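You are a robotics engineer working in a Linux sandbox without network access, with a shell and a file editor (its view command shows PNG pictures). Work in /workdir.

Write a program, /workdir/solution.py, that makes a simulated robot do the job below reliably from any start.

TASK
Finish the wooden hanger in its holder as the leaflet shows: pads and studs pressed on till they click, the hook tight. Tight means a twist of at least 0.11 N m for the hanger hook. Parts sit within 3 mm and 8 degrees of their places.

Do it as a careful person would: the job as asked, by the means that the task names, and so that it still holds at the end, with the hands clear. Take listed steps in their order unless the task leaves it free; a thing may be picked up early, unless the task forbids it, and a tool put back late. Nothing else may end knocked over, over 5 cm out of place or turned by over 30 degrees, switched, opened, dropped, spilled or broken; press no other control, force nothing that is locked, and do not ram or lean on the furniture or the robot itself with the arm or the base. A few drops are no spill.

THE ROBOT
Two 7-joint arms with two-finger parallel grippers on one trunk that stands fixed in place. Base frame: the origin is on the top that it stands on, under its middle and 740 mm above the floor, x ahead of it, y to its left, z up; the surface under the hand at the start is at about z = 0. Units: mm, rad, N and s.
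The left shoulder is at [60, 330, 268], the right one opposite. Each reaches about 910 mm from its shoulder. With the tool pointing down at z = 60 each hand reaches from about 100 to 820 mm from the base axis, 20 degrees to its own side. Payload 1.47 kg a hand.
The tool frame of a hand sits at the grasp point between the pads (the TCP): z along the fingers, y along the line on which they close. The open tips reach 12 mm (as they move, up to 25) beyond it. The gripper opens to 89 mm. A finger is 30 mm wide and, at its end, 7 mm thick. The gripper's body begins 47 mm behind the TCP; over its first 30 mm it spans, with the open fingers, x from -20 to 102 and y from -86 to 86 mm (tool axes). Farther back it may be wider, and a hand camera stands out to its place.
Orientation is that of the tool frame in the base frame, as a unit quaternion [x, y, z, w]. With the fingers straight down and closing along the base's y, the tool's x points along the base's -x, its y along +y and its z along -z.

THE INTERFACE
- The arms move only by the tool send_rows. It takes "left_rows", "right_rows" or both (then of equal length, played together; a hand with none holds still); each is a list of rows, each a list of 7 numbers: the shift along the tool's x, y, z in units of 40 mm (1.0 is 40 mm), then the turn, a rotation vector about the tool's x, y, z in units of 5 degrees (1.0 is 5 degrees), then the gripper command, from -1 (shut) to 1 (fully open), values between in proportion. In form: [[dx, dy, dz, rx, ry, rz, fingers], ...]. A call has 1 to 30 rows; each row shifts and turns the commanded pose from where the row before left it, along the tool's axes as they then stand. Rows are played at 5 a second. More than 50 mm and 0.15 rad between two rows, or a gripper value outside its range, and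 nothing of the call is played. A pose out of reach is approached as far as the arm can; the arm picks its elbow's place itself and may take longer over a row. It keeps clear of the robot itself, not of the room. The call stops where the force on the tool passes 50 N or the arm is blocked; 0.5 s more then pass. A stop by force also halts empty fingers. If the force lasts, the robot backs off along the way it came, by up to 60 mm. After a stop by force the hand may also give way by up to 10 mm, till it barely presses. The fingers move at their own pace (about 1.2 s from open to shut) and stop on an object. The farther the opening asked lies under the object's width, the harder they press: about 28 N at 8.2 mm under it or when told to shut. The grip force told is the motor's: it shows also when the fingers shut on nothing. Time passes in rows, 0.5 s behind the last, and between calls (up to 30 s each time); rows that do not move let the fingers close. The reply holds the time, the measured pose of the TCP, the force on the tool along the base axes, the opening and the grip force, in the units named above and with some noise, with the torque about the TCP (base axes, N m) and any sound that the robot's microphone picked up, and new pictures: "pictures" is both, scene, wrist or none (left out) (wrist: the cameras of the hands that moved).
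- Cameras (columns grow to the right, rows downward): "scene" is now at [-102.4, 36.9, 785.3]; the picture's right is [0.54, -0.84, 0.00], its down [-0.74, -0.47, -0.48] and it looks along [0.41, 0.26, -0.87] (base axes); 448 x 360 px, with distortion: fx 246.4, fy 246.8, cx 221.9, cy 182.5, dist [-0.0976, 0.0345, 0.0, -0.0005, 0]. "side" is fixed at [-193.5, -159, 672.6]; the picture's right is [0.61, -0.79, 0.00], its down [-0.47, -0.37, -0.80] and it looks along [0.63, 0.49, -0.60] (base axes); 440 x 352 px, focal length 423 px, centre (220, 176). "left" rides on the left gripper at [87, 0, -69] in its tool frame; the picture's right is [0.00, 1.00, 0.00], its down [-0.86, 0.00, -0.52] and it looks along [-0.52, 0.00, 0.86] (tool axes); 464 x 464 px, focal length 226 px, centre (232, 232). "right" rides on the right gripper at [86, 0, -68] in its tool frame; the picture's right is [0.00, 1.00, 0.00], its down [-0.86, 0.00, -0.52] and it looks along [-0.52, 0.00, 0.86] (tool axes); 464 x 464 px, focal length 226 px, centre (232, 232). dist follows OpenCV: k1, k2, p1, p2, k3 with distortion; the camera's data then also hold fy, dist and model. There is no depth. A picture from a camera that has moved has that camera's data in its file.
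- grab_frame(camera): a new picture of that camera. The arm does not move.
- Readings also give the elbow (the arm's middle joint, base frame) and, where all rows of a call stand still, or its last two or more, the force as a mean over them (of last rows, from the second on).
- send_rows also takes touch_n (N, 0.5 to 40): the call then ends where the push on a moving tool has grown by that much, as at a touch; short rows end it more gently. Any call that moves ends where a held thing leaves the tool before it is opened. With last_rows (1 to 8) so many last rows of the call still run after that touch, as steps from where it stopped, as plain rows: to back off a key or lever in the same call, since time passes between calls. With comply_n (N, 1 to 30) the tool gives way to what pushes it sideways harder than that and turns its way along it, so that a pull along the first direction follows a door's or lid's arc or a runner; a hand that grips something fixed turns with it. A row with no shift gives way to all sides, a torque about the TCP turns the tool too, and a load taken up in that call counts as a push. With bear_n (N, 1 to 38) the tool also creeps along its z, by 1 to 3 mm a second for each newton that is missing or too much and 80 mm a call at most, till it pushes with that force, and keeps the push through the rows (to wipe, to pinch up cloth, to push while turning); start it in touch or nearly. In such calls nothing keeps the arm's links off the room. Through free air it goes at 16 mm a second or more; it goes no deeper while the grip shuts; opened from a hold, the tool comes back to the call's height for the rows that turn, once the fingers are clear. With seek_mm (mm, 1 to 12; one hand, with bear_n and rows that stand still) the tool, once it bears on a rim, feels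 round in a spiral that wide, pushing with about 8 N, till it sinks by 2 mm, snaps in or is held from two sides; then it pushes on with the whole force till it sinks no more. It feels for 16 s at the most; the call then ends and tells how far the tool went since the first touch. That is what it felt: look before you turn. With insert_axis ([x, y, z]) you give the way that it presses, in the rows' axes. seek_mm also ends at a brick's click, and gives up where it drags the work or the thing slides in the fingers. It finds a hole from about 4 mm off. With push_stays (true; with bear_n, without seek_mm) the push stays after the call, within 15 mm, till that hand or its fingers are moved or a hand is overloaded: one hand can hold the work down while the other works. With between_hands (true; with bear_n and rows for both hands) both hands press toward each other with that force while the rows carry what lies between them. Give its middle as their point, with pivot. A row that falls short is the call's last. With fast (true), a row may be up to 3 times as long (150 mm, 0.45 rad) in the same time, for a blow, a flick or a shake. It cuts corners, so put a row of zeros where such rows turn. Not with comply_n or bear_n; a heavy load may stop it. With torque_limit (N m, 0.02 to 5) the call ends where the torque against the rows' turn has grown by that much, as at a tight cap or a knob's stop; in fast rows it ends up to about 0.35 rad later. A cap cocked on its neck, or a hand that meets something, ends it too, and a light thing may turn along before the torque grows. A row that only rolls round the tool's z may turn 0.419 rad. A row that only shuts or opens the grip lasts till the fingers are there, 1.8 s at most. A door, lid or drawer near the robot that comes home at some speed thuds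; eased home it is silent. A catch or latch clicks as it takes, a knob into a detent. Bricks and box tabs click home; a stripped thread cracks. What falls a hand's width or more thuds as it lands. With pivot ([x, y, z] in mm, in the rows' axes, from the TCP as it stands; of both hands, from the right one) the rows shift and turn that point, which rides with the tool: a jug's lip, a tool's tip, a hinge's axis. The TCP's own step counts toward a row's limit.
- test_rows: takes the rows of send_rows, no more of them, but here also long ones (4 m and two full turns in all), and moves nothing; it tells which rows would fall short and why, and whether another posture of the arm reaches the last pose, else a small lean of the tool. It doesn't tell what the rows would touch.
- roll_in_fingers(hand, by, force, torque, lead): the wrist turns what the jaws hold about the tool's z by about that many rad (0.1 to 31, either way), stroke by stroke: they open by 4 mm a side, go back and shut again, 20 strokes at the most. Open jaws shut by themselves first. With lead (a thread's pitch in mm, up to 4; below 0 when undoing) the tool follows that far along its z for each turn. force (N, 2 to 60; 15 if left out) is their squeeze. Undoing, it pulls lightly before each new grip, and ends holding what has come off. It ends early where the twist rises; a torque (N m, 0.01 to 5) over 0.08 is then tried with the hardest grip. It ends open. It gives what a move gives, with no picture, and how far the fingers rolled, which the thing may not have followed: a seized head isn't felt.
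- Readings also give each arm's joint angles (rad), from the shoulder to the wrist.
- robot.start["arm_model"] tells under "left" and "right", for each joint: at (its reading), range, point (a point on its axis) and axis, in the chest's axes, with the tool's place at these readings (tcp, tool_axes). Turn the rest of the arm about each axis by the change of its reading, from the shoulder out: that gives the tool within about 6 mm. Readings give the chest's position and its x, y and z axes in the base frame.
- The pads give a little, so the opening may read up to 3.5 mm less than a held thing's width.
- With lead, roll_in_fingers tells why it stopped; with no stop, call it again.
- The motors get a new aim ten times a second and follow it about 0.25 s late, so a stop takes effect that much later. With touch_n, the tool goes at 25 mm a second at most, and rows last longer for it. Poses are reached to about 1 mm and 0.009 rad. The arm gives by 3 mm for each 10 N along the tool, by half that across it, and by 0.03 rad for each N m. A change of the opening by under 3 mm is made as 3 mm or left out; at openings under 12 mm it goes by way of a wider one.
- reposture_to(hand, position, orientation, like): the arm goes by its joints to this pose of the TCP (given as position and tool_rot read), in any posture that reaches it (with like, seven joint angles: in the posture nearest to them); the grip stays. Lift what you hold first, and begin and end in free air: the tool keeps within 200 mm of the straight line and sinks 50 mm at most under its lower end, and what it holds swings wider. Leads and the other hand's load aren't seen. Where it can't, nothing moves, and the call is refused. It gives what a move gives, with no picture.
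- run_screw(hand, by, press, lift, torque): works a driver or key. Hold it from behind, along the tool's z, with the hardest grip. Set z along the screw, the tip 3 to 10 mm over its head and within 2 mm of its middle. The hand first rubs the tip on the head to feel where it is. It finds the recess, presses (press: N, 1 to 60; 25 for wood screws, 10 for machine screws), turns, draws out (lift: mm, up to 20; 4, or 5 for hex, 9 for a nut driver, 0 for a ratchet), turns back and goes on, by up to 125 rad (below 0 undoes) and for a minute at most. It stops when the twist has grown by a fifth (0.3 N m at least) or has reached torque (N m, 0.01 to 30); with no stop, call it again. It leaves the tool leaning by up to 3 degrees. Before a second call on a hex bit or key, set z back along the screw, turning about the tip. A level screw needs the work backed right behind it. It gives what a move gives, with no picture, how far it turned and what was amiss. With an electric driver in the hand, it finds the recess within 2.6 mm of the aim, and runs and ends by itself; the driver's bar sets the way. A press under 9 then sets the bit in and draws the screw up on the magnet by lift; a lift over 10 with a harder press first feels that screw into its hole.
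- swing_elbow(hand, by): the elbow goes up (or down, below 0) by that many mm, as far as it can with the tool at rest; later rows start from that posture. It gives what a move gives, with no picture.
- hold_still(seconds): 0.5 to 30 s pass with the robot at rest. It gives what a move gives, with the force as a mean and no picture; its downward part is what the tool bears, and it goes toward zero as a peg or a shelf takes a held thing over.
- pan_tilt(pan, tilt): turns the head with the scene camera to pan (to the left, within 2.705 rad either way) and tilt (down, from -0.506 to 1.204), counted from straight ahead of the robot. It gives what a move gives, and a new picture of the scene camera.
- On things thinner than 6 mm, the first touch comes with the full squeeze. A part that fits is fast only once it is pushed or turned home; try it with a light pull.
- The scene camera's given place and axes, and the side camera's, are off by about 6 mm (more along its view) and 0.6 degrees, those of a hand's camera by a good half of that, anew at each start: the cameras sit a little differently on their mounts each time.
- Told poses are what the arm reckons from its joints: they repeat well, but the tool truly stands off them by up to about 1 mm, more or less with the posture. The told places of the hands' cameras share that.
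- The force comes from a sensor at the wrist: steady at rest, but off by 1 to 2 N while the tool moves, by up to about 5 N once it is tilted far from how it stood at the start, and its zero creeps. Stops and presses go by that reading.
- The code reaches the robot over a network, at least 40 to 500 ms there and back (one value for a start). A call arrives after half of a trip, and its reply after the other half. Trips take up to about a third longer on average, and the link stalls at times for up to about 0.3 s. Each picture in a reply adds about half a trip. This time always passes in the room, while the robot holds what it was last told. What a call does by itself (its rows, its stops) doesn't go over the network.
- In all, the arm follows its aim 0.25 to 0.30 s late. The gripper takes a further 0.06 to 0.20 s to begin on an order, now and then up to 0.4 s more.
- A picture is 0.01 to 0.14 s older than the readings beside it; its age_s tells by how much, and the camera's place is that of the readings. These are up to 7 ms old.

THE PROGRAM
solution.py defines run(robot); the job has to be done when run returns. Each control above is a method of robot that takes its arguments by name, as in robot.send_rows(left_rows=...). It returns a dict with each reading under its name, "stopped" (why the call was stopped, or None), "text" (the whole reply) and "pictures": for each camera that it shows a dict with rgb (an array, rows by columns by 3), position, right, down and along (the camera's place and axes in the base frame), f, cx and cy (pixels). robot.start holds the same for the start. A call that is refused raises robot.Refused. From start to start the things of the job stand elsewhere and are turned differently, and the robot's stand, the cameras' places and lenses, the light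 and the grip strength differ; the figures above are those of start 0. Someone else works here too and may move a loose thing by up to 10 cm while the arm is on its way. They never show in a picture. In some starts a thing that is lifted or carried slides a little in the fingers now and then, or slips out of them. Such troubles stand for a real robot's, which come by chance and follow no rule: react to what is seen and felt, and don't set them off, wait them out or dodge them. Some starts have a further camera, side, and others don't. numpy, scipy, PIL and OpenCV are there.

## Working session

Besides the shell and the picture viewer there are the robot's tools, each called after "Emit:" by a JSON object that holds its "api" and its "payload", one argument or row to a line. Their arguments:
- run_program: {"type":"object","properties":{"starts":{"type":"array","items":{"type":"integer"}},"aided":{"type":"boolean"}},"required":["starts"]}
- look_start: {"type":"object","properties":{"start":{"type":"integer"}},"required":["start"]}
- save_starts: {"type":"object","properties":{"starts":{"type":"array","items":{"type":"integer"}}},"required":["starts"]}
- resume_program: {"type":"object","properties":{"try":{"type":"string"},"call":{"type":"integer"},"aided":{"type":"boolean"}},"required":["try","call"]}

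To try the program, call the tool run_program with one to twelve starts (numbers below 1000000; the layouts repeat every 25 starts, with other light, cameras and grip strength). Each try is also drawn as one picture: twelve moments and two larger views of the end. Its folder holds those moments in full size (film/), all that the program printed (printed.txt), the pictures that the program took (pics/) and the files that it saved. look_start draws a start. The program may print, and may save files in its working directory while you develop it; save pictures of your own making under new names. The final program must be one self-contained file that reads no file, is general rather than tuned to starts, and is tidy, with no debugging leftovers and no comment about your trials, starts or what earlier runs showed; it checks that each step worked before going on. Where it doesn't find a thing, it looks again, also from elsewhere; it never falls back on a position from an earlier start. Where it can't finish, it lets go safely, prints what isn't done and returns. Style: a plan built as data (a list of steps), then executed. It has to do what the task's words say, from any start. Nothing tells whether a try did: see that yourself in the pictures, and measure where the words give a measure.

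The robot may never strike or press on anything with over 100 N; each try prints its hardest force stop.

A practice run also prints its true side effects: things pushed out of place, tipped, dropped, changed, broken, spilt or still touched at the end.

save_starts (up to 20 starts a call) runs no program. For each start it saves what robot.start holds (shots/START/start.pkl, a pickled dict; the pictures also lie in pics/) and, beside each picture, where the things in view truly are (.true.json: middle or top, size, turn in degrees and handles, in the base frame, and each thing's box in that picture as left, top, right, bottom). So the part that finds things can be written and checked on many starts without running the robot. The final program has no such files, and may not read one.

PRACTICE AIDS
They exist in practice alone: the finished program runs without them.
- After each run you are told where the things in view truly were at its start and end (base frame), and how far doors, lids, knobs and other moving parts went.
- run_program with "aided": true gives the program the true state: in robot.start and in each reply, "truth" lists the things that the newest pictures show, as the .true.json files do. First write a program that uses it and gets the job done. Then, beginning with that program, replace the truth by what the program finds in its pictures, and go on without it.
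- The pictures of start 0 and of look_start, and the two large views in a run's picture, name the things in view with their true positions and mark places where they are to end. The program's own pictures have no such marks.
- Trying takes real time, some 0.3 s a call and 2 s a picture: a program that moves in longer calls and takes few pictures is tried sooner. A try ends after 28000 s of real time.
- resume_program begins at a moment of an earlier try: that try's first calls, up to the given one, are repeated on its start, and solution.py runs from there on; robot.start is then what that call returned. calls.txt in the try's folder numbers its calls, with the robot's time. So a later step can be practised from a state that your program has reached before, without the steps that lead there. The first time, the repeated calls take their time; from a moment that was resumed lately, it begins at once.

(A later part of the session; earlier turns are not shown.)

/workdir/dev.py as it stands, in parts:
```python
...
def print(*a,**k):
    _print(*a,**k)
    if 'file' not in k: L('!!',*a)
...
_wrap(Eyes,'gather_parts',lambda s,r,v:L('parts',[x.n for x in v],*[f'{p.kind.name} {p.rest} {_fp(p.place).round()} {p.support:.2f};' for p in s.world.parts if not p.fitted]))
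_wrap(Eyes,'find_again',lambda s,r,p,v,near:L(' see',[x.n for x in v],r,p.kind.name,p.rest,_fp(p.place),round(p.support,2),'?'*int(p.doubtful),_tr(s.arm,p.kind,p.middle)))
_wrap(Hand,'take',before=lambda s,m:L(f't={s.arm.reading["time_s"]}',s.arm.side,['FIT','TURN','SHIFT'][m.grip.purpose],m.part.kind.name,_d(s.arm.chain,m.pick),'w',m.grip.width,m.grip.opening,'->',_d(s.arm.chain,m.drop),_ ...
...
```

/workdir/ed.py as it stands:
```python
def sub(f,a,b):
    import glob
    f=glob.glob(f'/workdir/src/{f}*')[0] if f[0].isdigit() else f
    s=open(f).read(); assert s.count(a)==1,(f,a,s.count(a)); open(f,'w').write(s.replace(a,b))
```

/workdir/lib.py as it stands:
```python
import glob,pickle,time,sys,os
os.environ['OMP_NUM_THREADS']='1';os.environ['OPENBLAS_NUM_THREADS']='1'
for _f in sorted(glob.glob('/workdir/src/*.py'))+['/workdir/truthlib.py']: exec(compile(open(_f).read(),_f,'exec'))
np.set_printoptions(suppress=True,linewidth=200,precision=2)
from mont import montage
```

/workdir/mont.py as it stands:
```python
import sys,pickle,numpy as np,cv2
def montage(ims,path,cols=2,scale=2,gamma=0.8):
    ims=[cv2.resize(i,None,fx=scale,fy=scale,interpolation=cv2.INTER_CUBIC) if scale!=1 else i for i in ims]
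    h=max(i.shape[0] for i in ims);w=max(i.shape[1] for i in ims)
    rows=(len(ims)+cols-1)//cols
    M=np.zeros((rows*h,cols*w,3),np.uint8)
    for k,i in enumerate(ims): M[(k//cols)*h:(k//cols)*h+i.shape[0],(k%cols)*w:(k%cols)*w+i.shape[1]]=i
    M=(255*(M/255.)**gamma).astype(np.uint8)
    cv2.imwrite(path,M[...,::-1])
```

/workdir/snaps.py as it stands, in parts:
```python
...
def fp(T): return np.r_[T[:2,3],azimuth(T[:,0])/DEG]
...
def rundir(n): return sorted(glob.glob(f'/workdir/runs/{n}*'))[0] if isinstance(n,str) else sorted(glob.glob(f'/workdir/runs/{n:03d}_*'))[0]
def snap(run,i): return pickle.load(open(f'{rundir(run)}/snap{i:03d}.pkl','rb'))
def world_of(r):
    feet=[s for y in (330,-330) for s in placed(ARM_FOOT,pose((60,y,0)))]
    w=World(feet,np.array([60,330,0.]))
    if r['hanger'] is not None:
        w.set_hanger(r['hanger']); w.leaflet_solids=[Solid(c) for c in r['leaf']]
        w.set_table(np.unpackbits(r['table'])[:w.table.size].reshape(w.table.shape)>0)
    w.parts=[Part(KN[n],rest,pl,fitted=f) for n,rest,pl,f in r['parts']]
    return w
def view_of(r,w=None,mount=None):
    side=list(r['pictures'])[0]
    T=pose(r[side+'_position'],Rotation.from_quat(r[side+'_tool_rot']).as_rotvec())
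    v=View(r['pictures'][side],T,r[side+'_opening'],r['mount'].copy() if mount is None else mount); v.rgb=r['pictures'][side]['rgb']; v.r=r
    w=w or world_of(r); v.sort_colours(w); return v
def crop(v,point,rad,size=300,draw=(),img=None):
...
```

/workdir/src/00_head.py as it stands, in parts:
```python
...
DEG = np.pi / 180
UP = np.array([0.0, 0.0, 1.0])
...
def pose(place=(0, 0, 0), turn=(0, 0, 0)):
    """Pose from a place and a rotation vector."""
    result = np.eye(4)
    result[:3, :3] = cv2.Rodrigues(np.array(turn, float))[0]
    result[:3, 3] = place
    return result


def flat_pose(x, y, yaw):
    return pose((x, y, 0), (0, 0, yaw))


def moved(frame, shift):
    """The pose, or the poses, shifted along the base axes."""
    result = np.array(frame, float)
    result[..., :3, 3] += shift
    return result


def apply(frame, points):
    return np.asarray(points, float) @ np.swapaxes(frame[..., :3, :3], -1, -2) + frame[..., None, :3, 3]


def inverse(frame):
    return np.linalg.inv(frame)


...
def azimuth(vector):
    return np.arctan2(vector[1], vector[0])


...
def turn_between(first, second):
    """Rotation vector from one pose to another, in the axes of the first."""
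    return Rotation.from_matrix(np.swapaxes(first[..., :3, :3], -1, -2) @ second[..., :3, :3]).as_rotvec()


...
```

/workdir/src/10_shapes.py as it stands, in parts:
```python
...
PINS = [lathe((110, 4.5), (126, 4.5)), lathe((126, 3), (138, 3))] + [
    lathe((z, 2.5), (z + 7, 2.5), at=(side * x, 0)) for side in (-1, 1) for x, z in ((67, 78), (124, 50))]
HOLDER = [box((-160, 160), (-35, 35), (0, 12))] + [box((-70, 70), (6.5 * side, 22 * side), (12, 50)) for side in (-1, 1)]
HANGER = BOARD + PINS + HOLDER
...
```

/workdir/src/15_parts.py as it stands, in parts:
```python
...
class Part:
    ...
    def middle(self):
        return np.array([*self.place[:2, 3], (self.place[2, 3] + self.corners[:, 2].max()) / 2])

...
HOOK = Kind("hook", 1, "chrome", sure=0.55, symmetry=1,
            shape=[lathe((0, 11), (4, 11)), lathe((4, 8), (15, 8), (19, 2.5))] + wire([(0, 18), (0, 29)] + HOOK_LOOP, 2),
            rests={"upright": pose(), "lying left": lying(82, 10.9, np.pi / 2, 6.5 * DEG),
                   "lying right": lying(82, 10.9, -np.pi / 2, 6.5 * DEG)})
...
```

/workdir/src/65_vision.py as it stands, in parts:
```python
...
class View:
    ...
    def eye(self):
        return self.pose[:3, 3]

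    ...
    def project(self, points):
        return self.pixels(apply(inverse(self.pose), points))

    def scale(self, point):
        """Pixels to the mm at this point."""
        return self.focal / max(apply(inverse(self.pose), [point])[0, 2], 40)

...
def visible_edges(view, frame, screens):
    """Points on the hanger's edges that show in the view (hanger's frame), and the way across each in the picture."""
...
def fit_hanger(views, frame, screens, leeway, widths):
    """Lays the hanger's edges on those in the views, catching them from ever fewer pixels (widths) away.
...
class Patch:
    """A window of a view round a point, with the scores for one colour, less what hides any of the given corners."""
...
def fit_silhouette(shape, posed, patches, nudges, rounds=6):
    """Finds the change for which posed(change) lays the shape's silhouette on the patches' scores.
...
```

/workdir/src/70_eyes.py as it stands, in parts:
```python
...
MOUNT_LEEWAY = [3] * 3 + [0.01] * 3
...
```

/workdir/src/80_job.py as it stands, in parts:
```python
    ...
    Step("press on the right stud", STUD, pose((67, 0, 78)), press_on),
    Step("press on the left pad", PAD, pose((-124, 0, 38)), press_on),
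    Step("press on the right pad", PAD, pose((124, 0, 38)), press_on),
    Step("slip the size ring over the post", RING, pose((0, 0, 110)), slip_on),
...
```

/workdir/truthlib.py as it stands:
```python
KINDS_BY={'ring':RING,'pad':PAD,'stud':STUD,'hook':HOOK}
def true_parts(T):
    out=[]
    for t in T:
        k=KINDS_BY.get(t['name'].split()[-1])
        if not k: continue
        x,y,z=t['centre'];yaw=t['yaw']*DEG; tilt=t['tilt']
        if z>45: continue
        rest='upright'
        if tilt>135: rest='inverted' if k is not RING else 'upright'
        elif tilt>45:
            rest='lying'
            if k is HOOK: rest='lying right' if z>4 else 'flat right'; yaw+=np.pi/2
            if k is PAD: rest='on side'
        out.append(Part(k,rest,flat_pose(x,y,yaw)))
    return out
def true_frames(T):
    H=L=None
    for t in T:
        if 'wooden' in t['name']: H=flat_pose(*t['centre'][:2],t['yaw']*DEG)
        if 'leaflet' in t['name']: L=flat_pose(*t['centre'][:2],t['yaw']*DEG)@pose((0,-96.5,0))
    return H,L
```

```bash
cd /workdir; for s in 0 3; do echo == $s; grep -v '^ see.*True.* 0\.[89]' runs/016_start$s/log.txt | cut -c1-200; done;  tail -22 runs/016_start2/log.txt | head -3
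```

```text
== 0
parts [0, 1, 2, 3, 4, 5, 6, 7, 8, 9, 10] pad upright [332. 387.  32.] 0.94; pad upright [245. 375. 104.] 0.94; size ring upright [332. 133.  -4.] 0.86; stud lying [204. 101. 104.] 0.92; stud lying [29
hanger [ 447.7  190.5 -104. ] [([448.0, 189.0, 75.0], -104.0)] mount [-1.1  0.2 -1.2] [0.64, -0.12, -0.6]
t=117.5 left SHIFT stud r258b-25z26y19p-0 w 16 34 -> r471b-47z26y62p-0 [380. -15.  15.]
t=163.9 left TURN stud r459b-49z27y64p-60 w 16 38 -> r433b-52z32y67p29 [310. -15.  15.]
t=207.9 left FIT stud r426b-54z30y10p-0 w 16 36 -> r411b-10z108y86p-0 [463.9 255.5 121. ]
  held 20 [463.6 255.  163.1] 15.7 ([464.0, 257.0, 146.0], 156.0, 0)
    {'touch_n': 2.5} [0.2 0.3 8.4] F [0.1 0.3 0.4] o 15.7  T 
    {'bear_n': 8, 'seek_mm': 4} [ 3.  -1.3  0.5] F [-0.1  0.   1.3] o 15.7   it sank and bears again, or is held fro 
    {'touch_n': 3} [ 1.1 -0.7  5.2] F [-0.1  0.1  0.1] o 0.0  T 
    {'touch_n': 40.0} [ 0.2 -0.   2. ] F [ 0.1 -0.2  3.3] o 0.0   
    {'touch_n': 40.0} [ 1.8 -0.1  5.8] F [-0.4 -0.1  9.8] o 0.0   
    {'touch_n': 36.2} [ 3.6 -0.6  9.6] F [-0.8  0.9 16.5] o 0.0   
    {'touch_n': 29.5} [ 5.3 -1.1 12.5] F [-1.6 -0.1 21.6] o 0.0 snap  
t=275.8 left SHIFT stud r270b-58z26y-15p-0 w 16 34 -> r455b-57z26y-78p0 [310. -50.  45.]
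t=317.4 left TURN stud r456b-59z27y104p-60 w 16 38 -> r462b-60z32y105p29 [275. -85.  45.]
t=358.8 left FIT stud r468b-63z30y38p-0 w 16 36 -> r424b-29z108y-75p-0 [431.5 125.5 -74. ]
  held 30 [431.4 125.9 162.7] 15.7 ([431.0, 123.0, 146.0], -10.0, 0)
    {'touch_n': 2.5} [-0.1  0.5  7.6] F [ 0.   0.4 -0.4] o 15.7  T 
    {'bear_n': 8, 'seek_mm': 4} [-0.7  0.3  0.7] F [0.1 0.6 0.3] o 15.7   it sank and bears again, or is held fro 
    {'touch_n': 3} [ 0.4 -0.6  5.1] F [ 0.2 -0.1  0.5] o 0.0  T 
    {'touch_n': 40.0} [ 0.6 -0.4  2.2] F [ 0.4 -0.4  2.8] o 0.0   
    {'touch_n': 40.0} [ 1.9 -1.   6. ] F [-0.2  0.3  8.6] o 0.0   
    {'touch_n': 37.4} [ 3.1 -1.3  9.2] F [-0.2  0.3 13.5] o 0.0 snap  
t=417.6 left FIT pad r276b12z32y21p-0 w 36 56 -> r418b-3z70y79p-0 [477.7 310.8  76. ]
  held 34 [478.4 311.  125.8] 36.0 ([479.0, 311.0, 109.0], -104.0, 0)
    {'touch_n': 2.5} [-0.   1.1  8.1] F [-0.4 -0.2 -0.2] o 36.0  T 
    {'bear_n': 8, 'seek_mm': 4} [-0.1  1.   0.6] F [0.2 0.  0. ] o 36.0   it sank and bears again, or is held fro 
    {'touch_n': 3} [ 0.6 -0.1  4.3] F [0.2 0.1 0. ] o 0.0  T 
    {'touch_n': 40.0} [ 0.9 -0.1  2.4] F [ 0.3 -0.2  3. ] o 0.0   
    {'touch_n': 40.0} [ 2.8 -0.3  6.2] F [-0.9  0.5 10.3] o 0.0   
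    {'touch_n': 35.7} [ 4.4 -0.6  9.9] F [-1.1  0.3 16.3] o 0.0   
    {'touch_n': 29.7} [ 6.4 -0.9 13.8] F [-2.5 -0.2 23.3] o 0.0   
    {'touch_n': 22.7} [ 7.8 -0.7 17. ] F [-2.4 -0.8 28.8] o 0.0 snap  
t=482.4 left SHIFT pad r189b13z32y1p15 w 42 60 -> r287b8z32y7p15 [345. 370. 105.]
t=525.3 left FIT pad r289b8z32y97p-0 w 36 56 -> r442b-36z70y-68p-0 [ 417.7   70.2 -104. ]
  held 41 [417.9  70.7 124.7] 36.0 ([418.0, 71.0, 108.0], 76.0, 0)
    {'touch_n': 2.5} [0.2 0.5 0.3] F [-0.2 -0.1  0.7] o 36.0  T 
    {'touch_n': 3} [0.4 0.3 4.6] F [-0.3  0.1  0.7] o 0.0  T 
    {'touch_n': 40.0} [ 0.5 -0.7  2.3] F [0.5 0.3 3.2] o 0.0   
    {'touch_n': 40.0} [ 1.4 -1.5  6. ] F [-0.5 -0.7  9.6] o 0.0   
    {'touch_n': 36.4} [ 2.4 -2.2 10. ] F [-2.   0.4 16.6] o 0.0   
    {'touch_n': 29.4} [ 3.6 -3.  13.8] F [-2.6  1.6 23.6] o 0.0   
    {'touch_n': 22.4} [ 4.2 -3.8 16.6] F [-3.8  2.1 29.1] o 0.0 snap  
t=592.5 left FIT size ring r334b-36z28y-7p-0 w 22 42 -> r412b-20z138y-84p-0 [447.7 190.5 -59. ]
  held 45 [448.1 190.8 192.7] 22.1 ([448.0, 188.0, 173.0], 119.0, 1)
    {'touch_n': 2.5} [-0.1  1.3 16. ] F [-0.2  0.1  0.7] o 22.1  T 
    {'bear_n': 5, 'seek_mm': 4} [-2.4  1.1 -0.3] F [-0.6  0.2  0.8] o 22.1   it sank and bears again, or is held fro 
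    {'touch_n': 2.5} [-2.5  1.4 -0.3] F [-0.6  0.1  0.3] o 22.1  T 
 see [46, 47] True hook lying right [ 381.5  226.9 -133.1] 0.69  ([382.0, 224.0, 7.0], 137.0, 97)
t=638.7 left SHIFT hook r324b-24z26y70p-0 w 22 40 -> r462b-49z26y-71p0 [345. -50.  60.]
 see [46, 47, 48] True hook lying right [ 381.   225.5 -133.5] 0.68  ([382.0, 224.0, 7.0], 137.0, 97)
 see [49, 50] True hook lying right [345.9 -48.7  58.2] 0.75  ([344.0, -50.0, 7.0], -30.0, 97)
t=687.6 left TURN hook r471b-52z26y110p-63 w 16 38 -> r443b-55z28y130p34 [310. -50. -15.]
 see [49, 50, 51] True hook lying right [344.8 -49.1  58.2] 0.75  ([344.0, -50.0, 7.0], -30.0, 97)
t=737.8 left FIT hook r453b-56z65y37p-0 w 4 40 -> r412b-20z191y-77p-0 [447.7 190.5 -97. ]
  held 55 [446.8 190.4 245. ] 4.0 ([447.0, 190.0, 222.0], -97.0, 0)
    {'touch_n': 2.5} [0.6 0.1 3. ] F [ 0.  -0.2  0.5] o 4.0  T 
    {'torque_limit': 0.1} [ 2.5 -0.5  5.4] F [ 0.6 -0.4 10.3] o 4.0   REACH
    {'torque_limit': 0.1} [ 1.  -1.2  3.4] F [-0.3  0.   0.1] o 4.0   the torque grew by the amount asked; th 
!! The hanger is finished.
cpu 62
== 3
parts [0, 1, 2, 3, 4, 5, 6, 7, 8, 9, 10] pad upright [349. 317.  60.] 0.95; pad upright [189. 236.   9.] 0.95; size ring upright [373. 156.  -6.] 0.84; stud lying [279. 303. -90.] 0.91; stud lying [27
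hanger [ 466.5  258.7 -101.7] [([466.0, 259.0, 75.0], -102.0)] mount [-1.3 -1.4 -2.6] [-0.09, -0.1, -0.13]
t=127.0 left SHIFT stud r222b-7z31y-84p30 w 16 34 -> r472b-41z31y71p30 [415.  20.  30.]
 see [14, 15] True stud lying [415.7  18.2  29.4] 0.73  ([418.0, 18.0, 8.0], -52.0, 87)
t=180.0 left TURN stud r467b-43z27y73p-60 w 16 38 -> r475b-45z32y75p29 [380. -15.  30.]
    {'touch_n': 2.5} [0.2 0.7 2.4] F [ 0.3 -0.1  0.6] o 16.0  T 
t=228.3 left FIT stud r470b-47z30y16p-0 w 16 36 -> r420b-1z108y79p-0 [480.1 324.3 108.3]
  held 20 [480.1 324.  163.5] 15.6 ([481.0, 326.0, 147.0], 117.0, 1)
    {'touch_n': 2.5} [0.2 0.5 8.2] F [ 0.1 -0.1  0.8] o 15.6  T 
    {'bear_n': 8, 'seek_mm': 4} [2.1 0.3 0.6] F [-0.2 -0.1  1.2] o 15.6   it sank and bears again, or is held fro 
    {'touch_n': 3} [ 0.1 -0.3  5.4] F [0.1 0.  1.1] o 0.0  T 
    {'touch_n': 40.0} [0.9 0.1 2.3] F [0.3 0.  3.8] o 0.0   
    {'touch_n': 40.0} [2.4 0.2 5.8] F [ 0.1  0.1 10.3] o 0.0   
    {'touch_n': 35.7} [3.3 0.4 8.6] F [ 0.2  0.2 13.7] o 0.0 snap  
t=300.3 left SHIFT stud r232b-23z29y57p15 w 16 34 -> r469b-42z29y57p15 [415.  20.  15.]
t=349.6 left TURN stud r461b-43z27y57p-60 w 16 38 -> r455b-42z32y57p29 [380.  20.  15.]
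 see [27, 28] True stud upright [379.3  21.1  -0.3] 0.79  ([381.0, 21.0, 13.0], 35.0, 0)
t=395.5 left FIT stud r444b-44z30y-1p-0 w 16 36 -> r416b-19z108y-82p-0 [452.9 193.1 -56.7]
  held 30 [453.8 192.7 162.5] 15.6 ([454.0, 191.0, 145.0], -22.0, 0)
    {'touch_n': 2.5} [0.5 1.4 8.6] F [-0.3  0.1  0.7] o 15.6  T 
    {'bear_n': 8, 'seek_mm': 4} [-2.8  0.1  0.9] F [-0.3  0.   1.5] o 15.6   it sank and bears again, or is held fro 
    {'touch_n': 3} [ 1.3 -0.2  5.3] F [-0.2  0.   1.3] o 0.0  T 
    {'touch_n': 40.0} [-0.4  0.1  2.5] F [ 0.2 -0.3  3.3] o 0.0   
    {'touch_n': 40.0} [ 1.2 -0.7  6. ] F [-1.5  0.5 10.8] o 0.0   
    {'touch_n': 35.2} [ 1.9 -1.4  8.6] F [-2.5  0.1 15.9] o 0.0 snap  
t=463.1 left FIT pad r288b-2z32y63p-0 w 36 56 -> r435b7z70y72p-0 [491.6 380.1  78.3]
  held 34 [492.1 379.6 125. ] 36.0 ([492.0, 379.0, 109.0], -102.0, 0)
    {'touch_n': 2.5} [-0.2  0.5  7.1] F [-0.2  0.   0.2] o 36.0  T 
    {'bear_n': 8, 'seek_mm': 4} [-1.2 -1.2  0.6] F [-0.5 -1.1  1.6] o 36.0   it sank and bears again, or is held fro 
    {'touch_n': 3} [0.1 0.2 5. ] F [-0.2  0.1  0.4] o 0.0  T 
    {'touch_n': 40.0} [1.1 0.  2.4] F [ 1.  -0.2  3.1] o 0.0   
    {'touch_n': 40.0} [2.8 0.3 6.1] F [-0.1 -0.3 10.3] o 0.0   
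    {'touch_n': 35.7} [4.2 0.1 8.8] F [ 0.2  0.  15.6] o 0.0 snap  
t=536.6 left SHIFT pad r159b-36z33y45p30 w 36 54 -> r276b-38z33y53p30 [275. 160.  15.]
t=584.7 left FIT pad r273b-38z32y53p-0 w 36 56 -> r427b-27z70y-75p-0 [ 441.4  137.3 -101.7]
  held 41 [440.8 138.1 124.7] 36.0 ([441.0, 136.0, 108.0], -101.0, 0)
    {'touch_n': 2.5} [-0.6  0.1  8.3] F [-0.1  0.   0.6] o 36.0  T 
    {'bear_n': 8, 'seek_mm': 4} [-3.1  0.6  0.8] F [-0.7 -0.3  1.5] o 36.0   it sank and bears again, or is held fro 
    {'touch_n': 3} [ 0.  -0.4  4.9] F [-0.5 -0.2  0.8] o 0.0  T 
    {'touch_n': 40.0} [ 0.9 -0.3  2.4] F [-0.5 -0.5  3.9] o 0.0   
    {'touch_n': 40.0} [ 2.3 -0.9  5.8] F [-0.5 -0.2 10.1] o 0.0   
    {'touch_n': 35.9} [ 3.5 -1.7  8.7] F [-1.1  0.8 15.5] o 0.0 snap  
t=655.0 left FIT size ring r358b-29z28y-145p-0 w 22 42 -> r413b-10z138y-92p-0 [466.5 258.7  63.3]
  held 45 [466.4 258.8 192.7] 21.2 ([467.0, 259.0, 173.0], 139.0, 0)
    {'touch_n': 2.5} [-0.2  0.5 14.7] F [-0.4 -0.2  0.3] o 21.2  T 
    {'bear_n': 5, 'seek_mm': 4} [ 0.8  0.1 -0.8] F [-0.3  0.   0.7] o 20.4   it sank and bears again, or is held fro 
    {'touch_n': 2.5} [ 0.8  0.5 -0.8] F [-0.2  0.2  0.7] o 20.4  T 
 see [46, 47] True hook upright [442.3 372.9 112.5] 0.73  ([442.0, 372.0, 41.0], 112.0, 0)
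t=708.9 left FIT hook r385b6z65y-74p-0 w 4 24 -> r413b-10z191y95p-0 [466.5 258.7 -94.7]
 see [46, 47, 48] True hook upright [442.1 372.9 112.4] 0.77  ([442.0, 372.0, 41.0], 112.0, 0)
  held 49 [467.  259.  244.8] 4.0 ([467.0, 260.0, 222.0], -94.0, 0)
    {'touch_n': 2.5} [-0.6  0.6 11.2] F [-0.4 -0.3  0.7] o 4.0  T 
    {'bear_n': 5, 'seek_mm': 4} [ 0.4 -0.5  3.5] F [-0.5 -0.1  0.8] o 4.0   it sank and bears again, or is held fro 
    {'torque_limit': 0.1} [0.2 0.1 3. ] F [-0.5  0.1  0.2] o 3.2   the torque grew by the amount asked; th 
!! The hanger is finished.
cpu 58
 see [20, 21] False stud upright [442.  184.9   0. ] 0.9  ([318.0, 51.0, 8.0], 163.0, 89)
Traceback (most recent call last):
  File "solution.py", line 1660, in run
```

View /workdir/runs/016_start0/film.png

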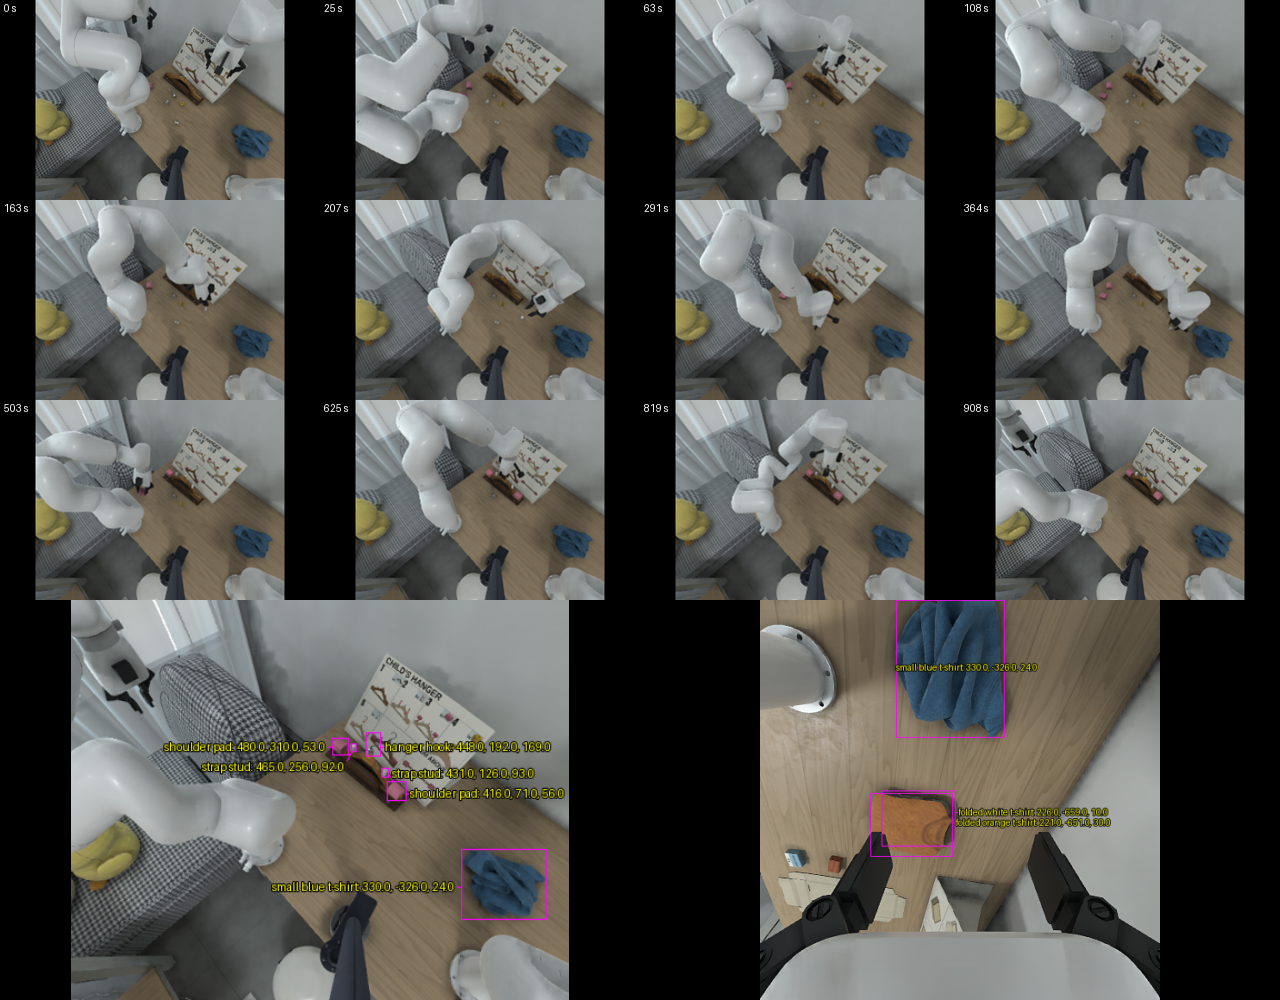

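```bash
cd /workdir && cat > cal.py <<'EOF'
from snaps import *
from scipy.optimize import least_squares
def observe(run):
    O=[];V=[]
    for i in range(len(glob.glob(rundir(run)+'/snap*'))):
        r=snap(run,i); r2=snap(run,max(i,11)); w=world_of(r2); v=view_of(r,w,r2['mount']); V.append(v)
        if r['load']: continue
        for p in w.parts:
            if p.fitted or p.kind is HOOK: continue
            T=[t for t in r['truth'] if t['name'].split()[-1]==p.kind.name.split()[-1] and np.linalg.norm(t['centre']-p.middle)<5]
            if not T: continue
            pl=flat_pose(*T[0]['centre'][:2],azimuth(p.place[:,0])); mid=np.r_[T[0]['centre'][:2],p.middle[2]]
            P=Patch(v,v.plain,p.kind.colour,mid,p.kind.radius,p.corners)
            if P.valid.mean()<.95: continue
            ch,s=fit_silhouette(p.kind.shape,lambda c:moved(pl@p.kind.rests[p.rest],v.pose[:3,:2]@c),[P],(.7,.7),12)
            if s>.7: O.append((v,mid,v.project([mid+v.pose[:3,:2]@ch])[0]))
    return O,V,w
if __name__=='__main__':
  for run in sys.argv[1:]:
    O,V,w=observe(run)
    def res(x):
        out=[]
        for v,mid,px in O:
            l=apply(inverse(v.told@pose(x[:3],x[3:6]*DEG)),[mid+(x[8],x[9],x[10])])[0]; u=l[:2]/l[2]
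            out.append(px-(u*(1+x[6]/100+x[7]/100*(u@u))*v.focal+v.centre))
        return np.array(out)
    m=V[-1].mount; x0=np.r_[m[:3,3],turn_between(np.eye(4),m)/DEG,0,0,0,0,0]; e=res(x0)
    print(run,len(O),'used',x0[:6],'mean',e.mean(0),'sd',e.std(0),V[0].focal,V[0].centre)
    for free in ([0,1,2,3,4,5],[0,1,2,3,4,5,8,9],[0,1,2,3,4,5,8,9,10],range(11)):
        S=np.eye(11)[list(free)]; q=least_squares(lambda y:res(y@S).ravel(),x0@S.T,loss='soft_l1'); print('  ',q.x@S,res(q.x@S).std(0))
EOF
python3 cal.py 016_start0 016_start3 015_start2
```

```text
016_start0 64 used [-1.07  0.23 -1.23  0.64 -0.12 -0.6 ] mean [-0.37  1.03] sd [1.16 1.07] 225.5 [231.5 231.5]
   [-0.25 -2.09 -0.17  0.43 -0.2  -0.78  0.    0.    0.    0.    0.  ] [1.   0.83]
   [-0.79 -1.4   0.18  0.52 -0.17 -0.65  0.    0.   -0.64  1.1   0.  ] [0.52 0.46]
   [-0.8  -1.16 -0.    0.53 -0.17 -0.64  0.    0.   -0.65  1.1   0.27] [0.52 0.45]
   [-0.83 -1.16  0.43  0.54 -0.16 -0.64  0.01 -0.4  -0.66  1.1   0.35] [0.52 0.44]
016_start3 74 used [-1.35 -1.43 -2.59 -0.09 -0.1  -0.13] mean [0.04 0.56] sd [0.65 0.99] 225.5 [231.5 231.5]
   [-1.6  -2.72 -2.69 -0.26 -0.04 -0.16  0.    0.    0.    0.    0.  ] [0.64 0.77]
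   [-1.63 -2.73 -2.7  -0.27 -0.04 -0.15  0.    0.    0.02  0.04  0.  ] [0.64 0.76]
   [-1.71 -1.92 -3.13 -0.2  -0.04 -0.11  0.    0.    0.05  0.05  0.85] [0.63 0.71]
   [-1.72 -1.84 -3.96 -0.16 -0.04 -0.11  0.4   0.11  0.11  0.06  0.72] [0.61 0.69]
015_start2 66 used [-1.85 -1.52  4.45  0.17 -0.18 -0.18] mean [-0.12  0.43] sd [0.52 0.75] 225.5 [231.5 231.5]
   [-1.54 -3.3   4.45 -0.08 -0.2  -0.23  0.    0.    0.    0.    0.  ] [0.48 0.49]
   [-1.58 -3.26  4.39 -0.08 -0.2  -0.22  0.    0.   -0.09  0.04  0.  ] [0.48 0.48]
   [-1.58 -3.18  4.33 -0.07 -0.2  -0.22  0.    0.   -0.09  0.04  0.08] [0.48 0.48]
   [-1.52 -3.03  2.92 -0.02 -0.21 -0.21  0.42  0.42 -0.1   0.13 -0.1 ] [0.43 0.47]
```

```bash
cd /workdir && cat > t.py <<'EOF'
from snaps import *
I=[]
m=pose((-1.58,-3.26,4.39),np.array([-.08,-.2,-.22])*DEG); w=world_of(snap('015_start2',11))
for i,pt in ((10,(-70,0,60)),(8,(70,0,60)),(7,(-70,0,60)),(9,(70,0,60))):
    v=view_of(snap('015_start2',i),w,m); c=apply(w.hanger,[pt])[0]; im=crop(v,c,95,760)
    P,_=visible_edges(v,w.hanger,[]); k=760/(190*v.scale(c)); 
    for q in (v.project(apply(w.hanger,P))-v.project([c]))*k+380: cv2.circle(im,tuple(np.rint(q).astype(int)),1,(0,255,255),-1)
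    I.append(im[80:680])
montage(I,'v/a.png',2,1,.7)
EOF
python3 t.py
```

```text
(no output)
```

View /workdir/v/a.png

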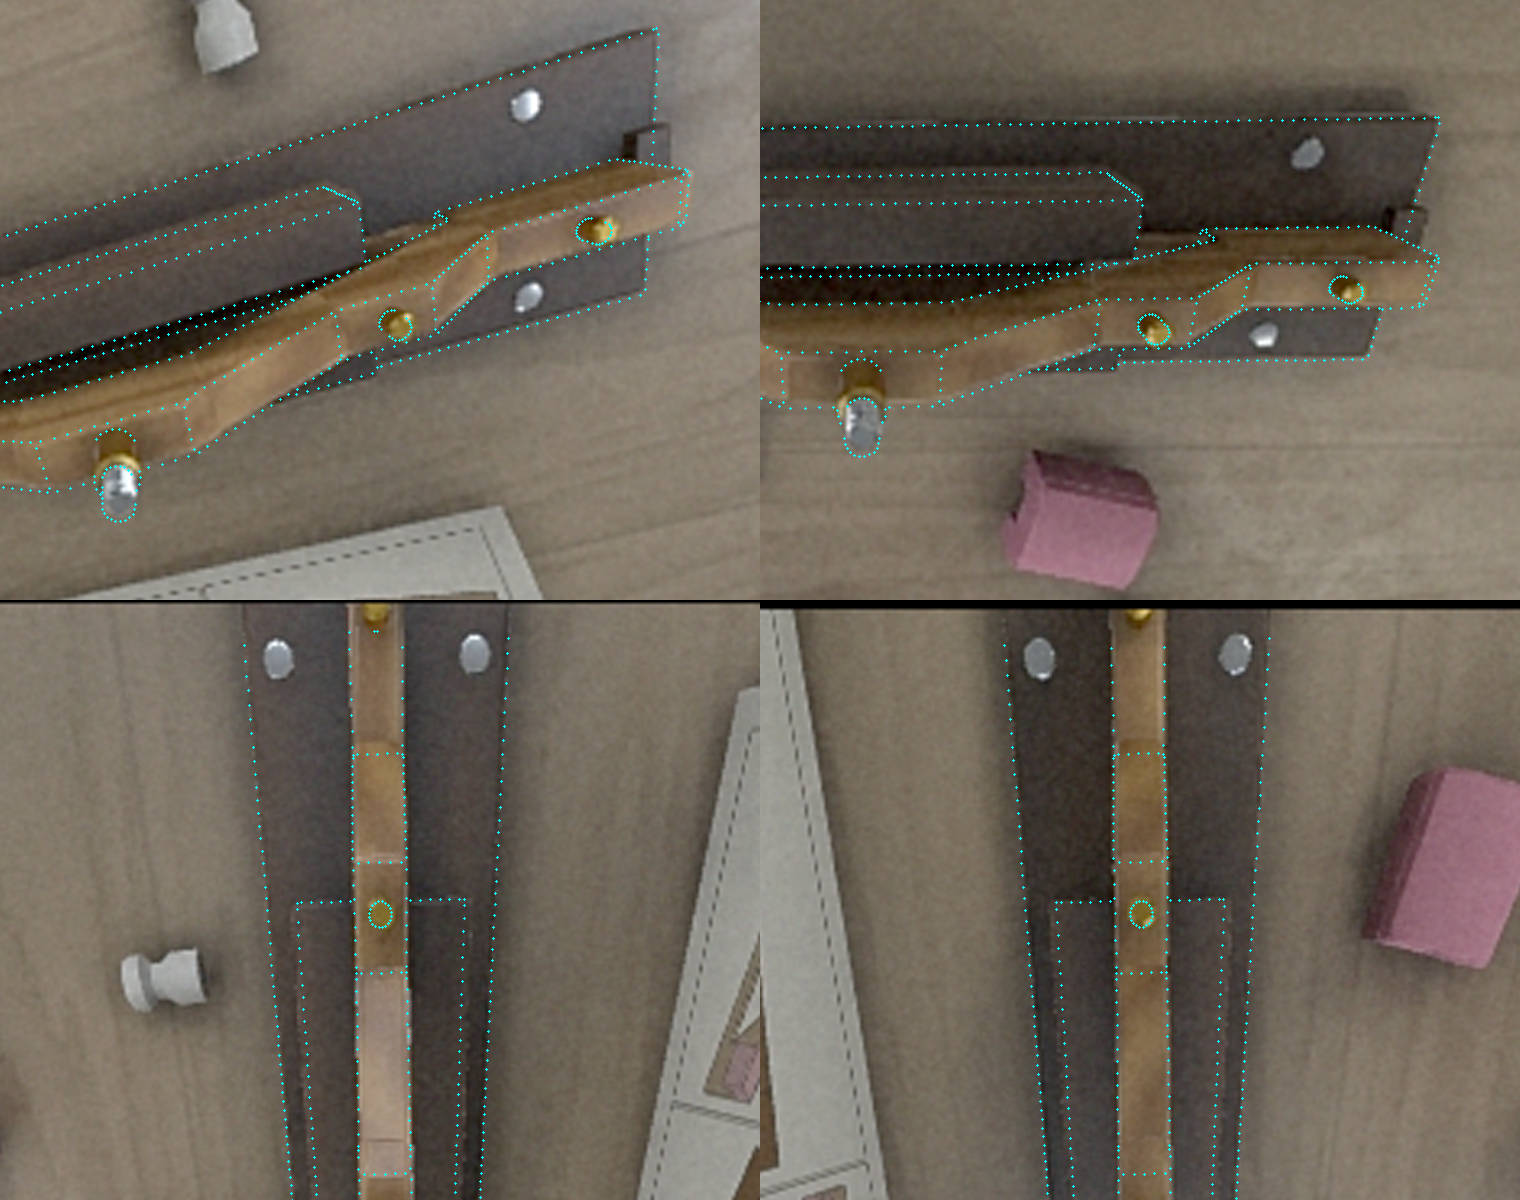

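```bash
cd /workdir && cat > e.py <<'EOF'
from ed import sub
sub('10','(124, 50))]','(125, 50))]')
sub('10','22 * side','22.5 * side')
sub('80','(-124, 0, 38)','(-125, 0, 38)')
sub('80','(124, 0, 38)','(125, 0, 38)')
sub('dev.py','lambda s,r,p,v,near:','lambda s,r,p,v,near=None:')
EOF
python3 e.py; cat > t.py <<'EOF'
from snaps import *
import lib
_ve=visible_edges
for run,ref in (('016_start0',[-0.79,-1.4,0.18,0.52,-0.17,-0.65]),('016_start3',[-1.63,-2.73,-2.7,-0.27,-0.04,-0.15]),('015_start2',[-1.58,-3.26,4.39,-0.08,-0.2,-0.22])):
    w=world_of(snap(run,11)); m=np.eye(4); V=[view_of(snap(run,i),w,m) for i in range(11)]; M=pose(ref[:3],np.array(ref[3:])*DEG)
    for dz,under in ((0,0),(0,1),(-.5,0),(-.5,1),(-1,0),(-1,1)):
        def ve(*a):
            p,q=_ve(*a); x=abs(p[:,0]); k=~((abs(p[:,1])<7)&(x<101)&(p[:,2]<np.interp(x,[20,100],[80,26])+1))|(not under); return p[k]+dz*UP*(p[k,2:]>1),q[k]
        lib.visible_edges=ve; m[:]=np.eye(4); H=fit_hanger(V,w.hanger,w.robot_solids+w.leaflet_solids,[10,10,.05]+MOUNT_LEEWAY,(4,3,2,1.2,1))
        D=inverse(M)@m
        print(run,dz,under,fp(H),*[apply(D,[p])[0]-p for p in ((0,30,120),(0,30,175),(0,0,400))])
EOF
python3 t.py
```

```text
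016_start0 0 0 [ 447.69  190.51 -104.01] [-0.27  1.3  -1.41] [-0.21  1.2  -1.41] [ 0.05  0.78 -1.46]
016_start0 0 1 [ 447.65  190.54 -104.01] [-0.3   1.59 -1.26] [-0.25  1.44 -1.26] [ 0.01  0.84 -1.34]
016_start0 -0.5 0 [ 447.72  190.52 -104.  ] [-0.24  0.93 -1.08] [-0.19  0.87 -1.08] [ 0.04  0.62 -1.11]
016_start0 -0.5 1 [ 447.67  190.56 -104.01] [-0.28  1.24 -0.96] [-0.23  1.14 -0.96] [ 0.01  0.7  -1.02]
016_start0 -1 0 [ 447.75  190.55 -104.  ] [-0.22  0.55 -0.76] [-0.17  0.54 -0.76] [ 0.03  0.46 -0.77]
016_start0 -1 1 [ 447.69  190.58 -104.  ] [-0.26  0.89 -0.66] [-0.21  0.82 -0.66] [ 0.    0.56 -0.69]
016_start3 0 0 [ 466.5   258.71 -101.69] [0.14 0.93 0.23] [0.08 0.76 0.23] [-0.15  0.06  0.13]
016_start3 0 1 [ 466.49  258.7  -101.68] [0.15 1.15 0.13] [0.08 0.95 0.13] [-0.16  0.13  0.02]
016_start3 -0.5 0 [ 466.51  258.71 -101.69] [0.14 0.62 0.64] [0.09 0.47 0.64] [-0.15 -0.13  0.56]
016_start3 -0.5 1 [ 466.49  258.71 -101.68] [0.15 0.83 0.51] [0.09 0.66 0.51] [-0.16 -0.05  0.42]
016_start3 -1 0 [ 466.52  258.72 -101.69] [0.15 0.31 1.04] [0.09 0.19 1.04] [-0.14 -0.31  0.98]
016_start3 -1 1 [ 466.49  258.72 -101.68] [0.15 0.52 0.88] [0.09 0.37 0.88] [-0.15 -0.21  0.8 ]
015_start2 0 0 [ 437.65  290.33 -103.79] [-0.25  1.23  0.13] [-0.23  0.99  0.13] [-0.12  0.04 -0.  ]
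015_start2 0 1 [ 437.62  290.33 -103.79] [-0.27  1.39  0.12] [-0.24  1.13  0.12] [-0.09  0.05 -0.03]
015_start2 -0.5 0 [ 437.65  290.34 -103.79] [-0.25  0.93  0.54] [-0.23  0.71  0.54] [-0.11 -0.15  0.42]
015_start2 -0.5 1 [ 437.63  290.34 -103.79] [-0.26  1.08  0.5 ] [-0.23  0.85  0.5 ] [-0.09 -0.12  0.37]
015_start2 -1 0 [ 437.65  290.35 -103.79] [-0.25  0.63  0.93] [-0.22  0.44  0.93] [-0.1  -0.33  0.83]
015_start2 -1 1 [ 437.63  290.35 -103.79] [-0.26  0.78  0.88] [-0.23  0.57  0.88] [-0.07 -0.28  0.76]
```

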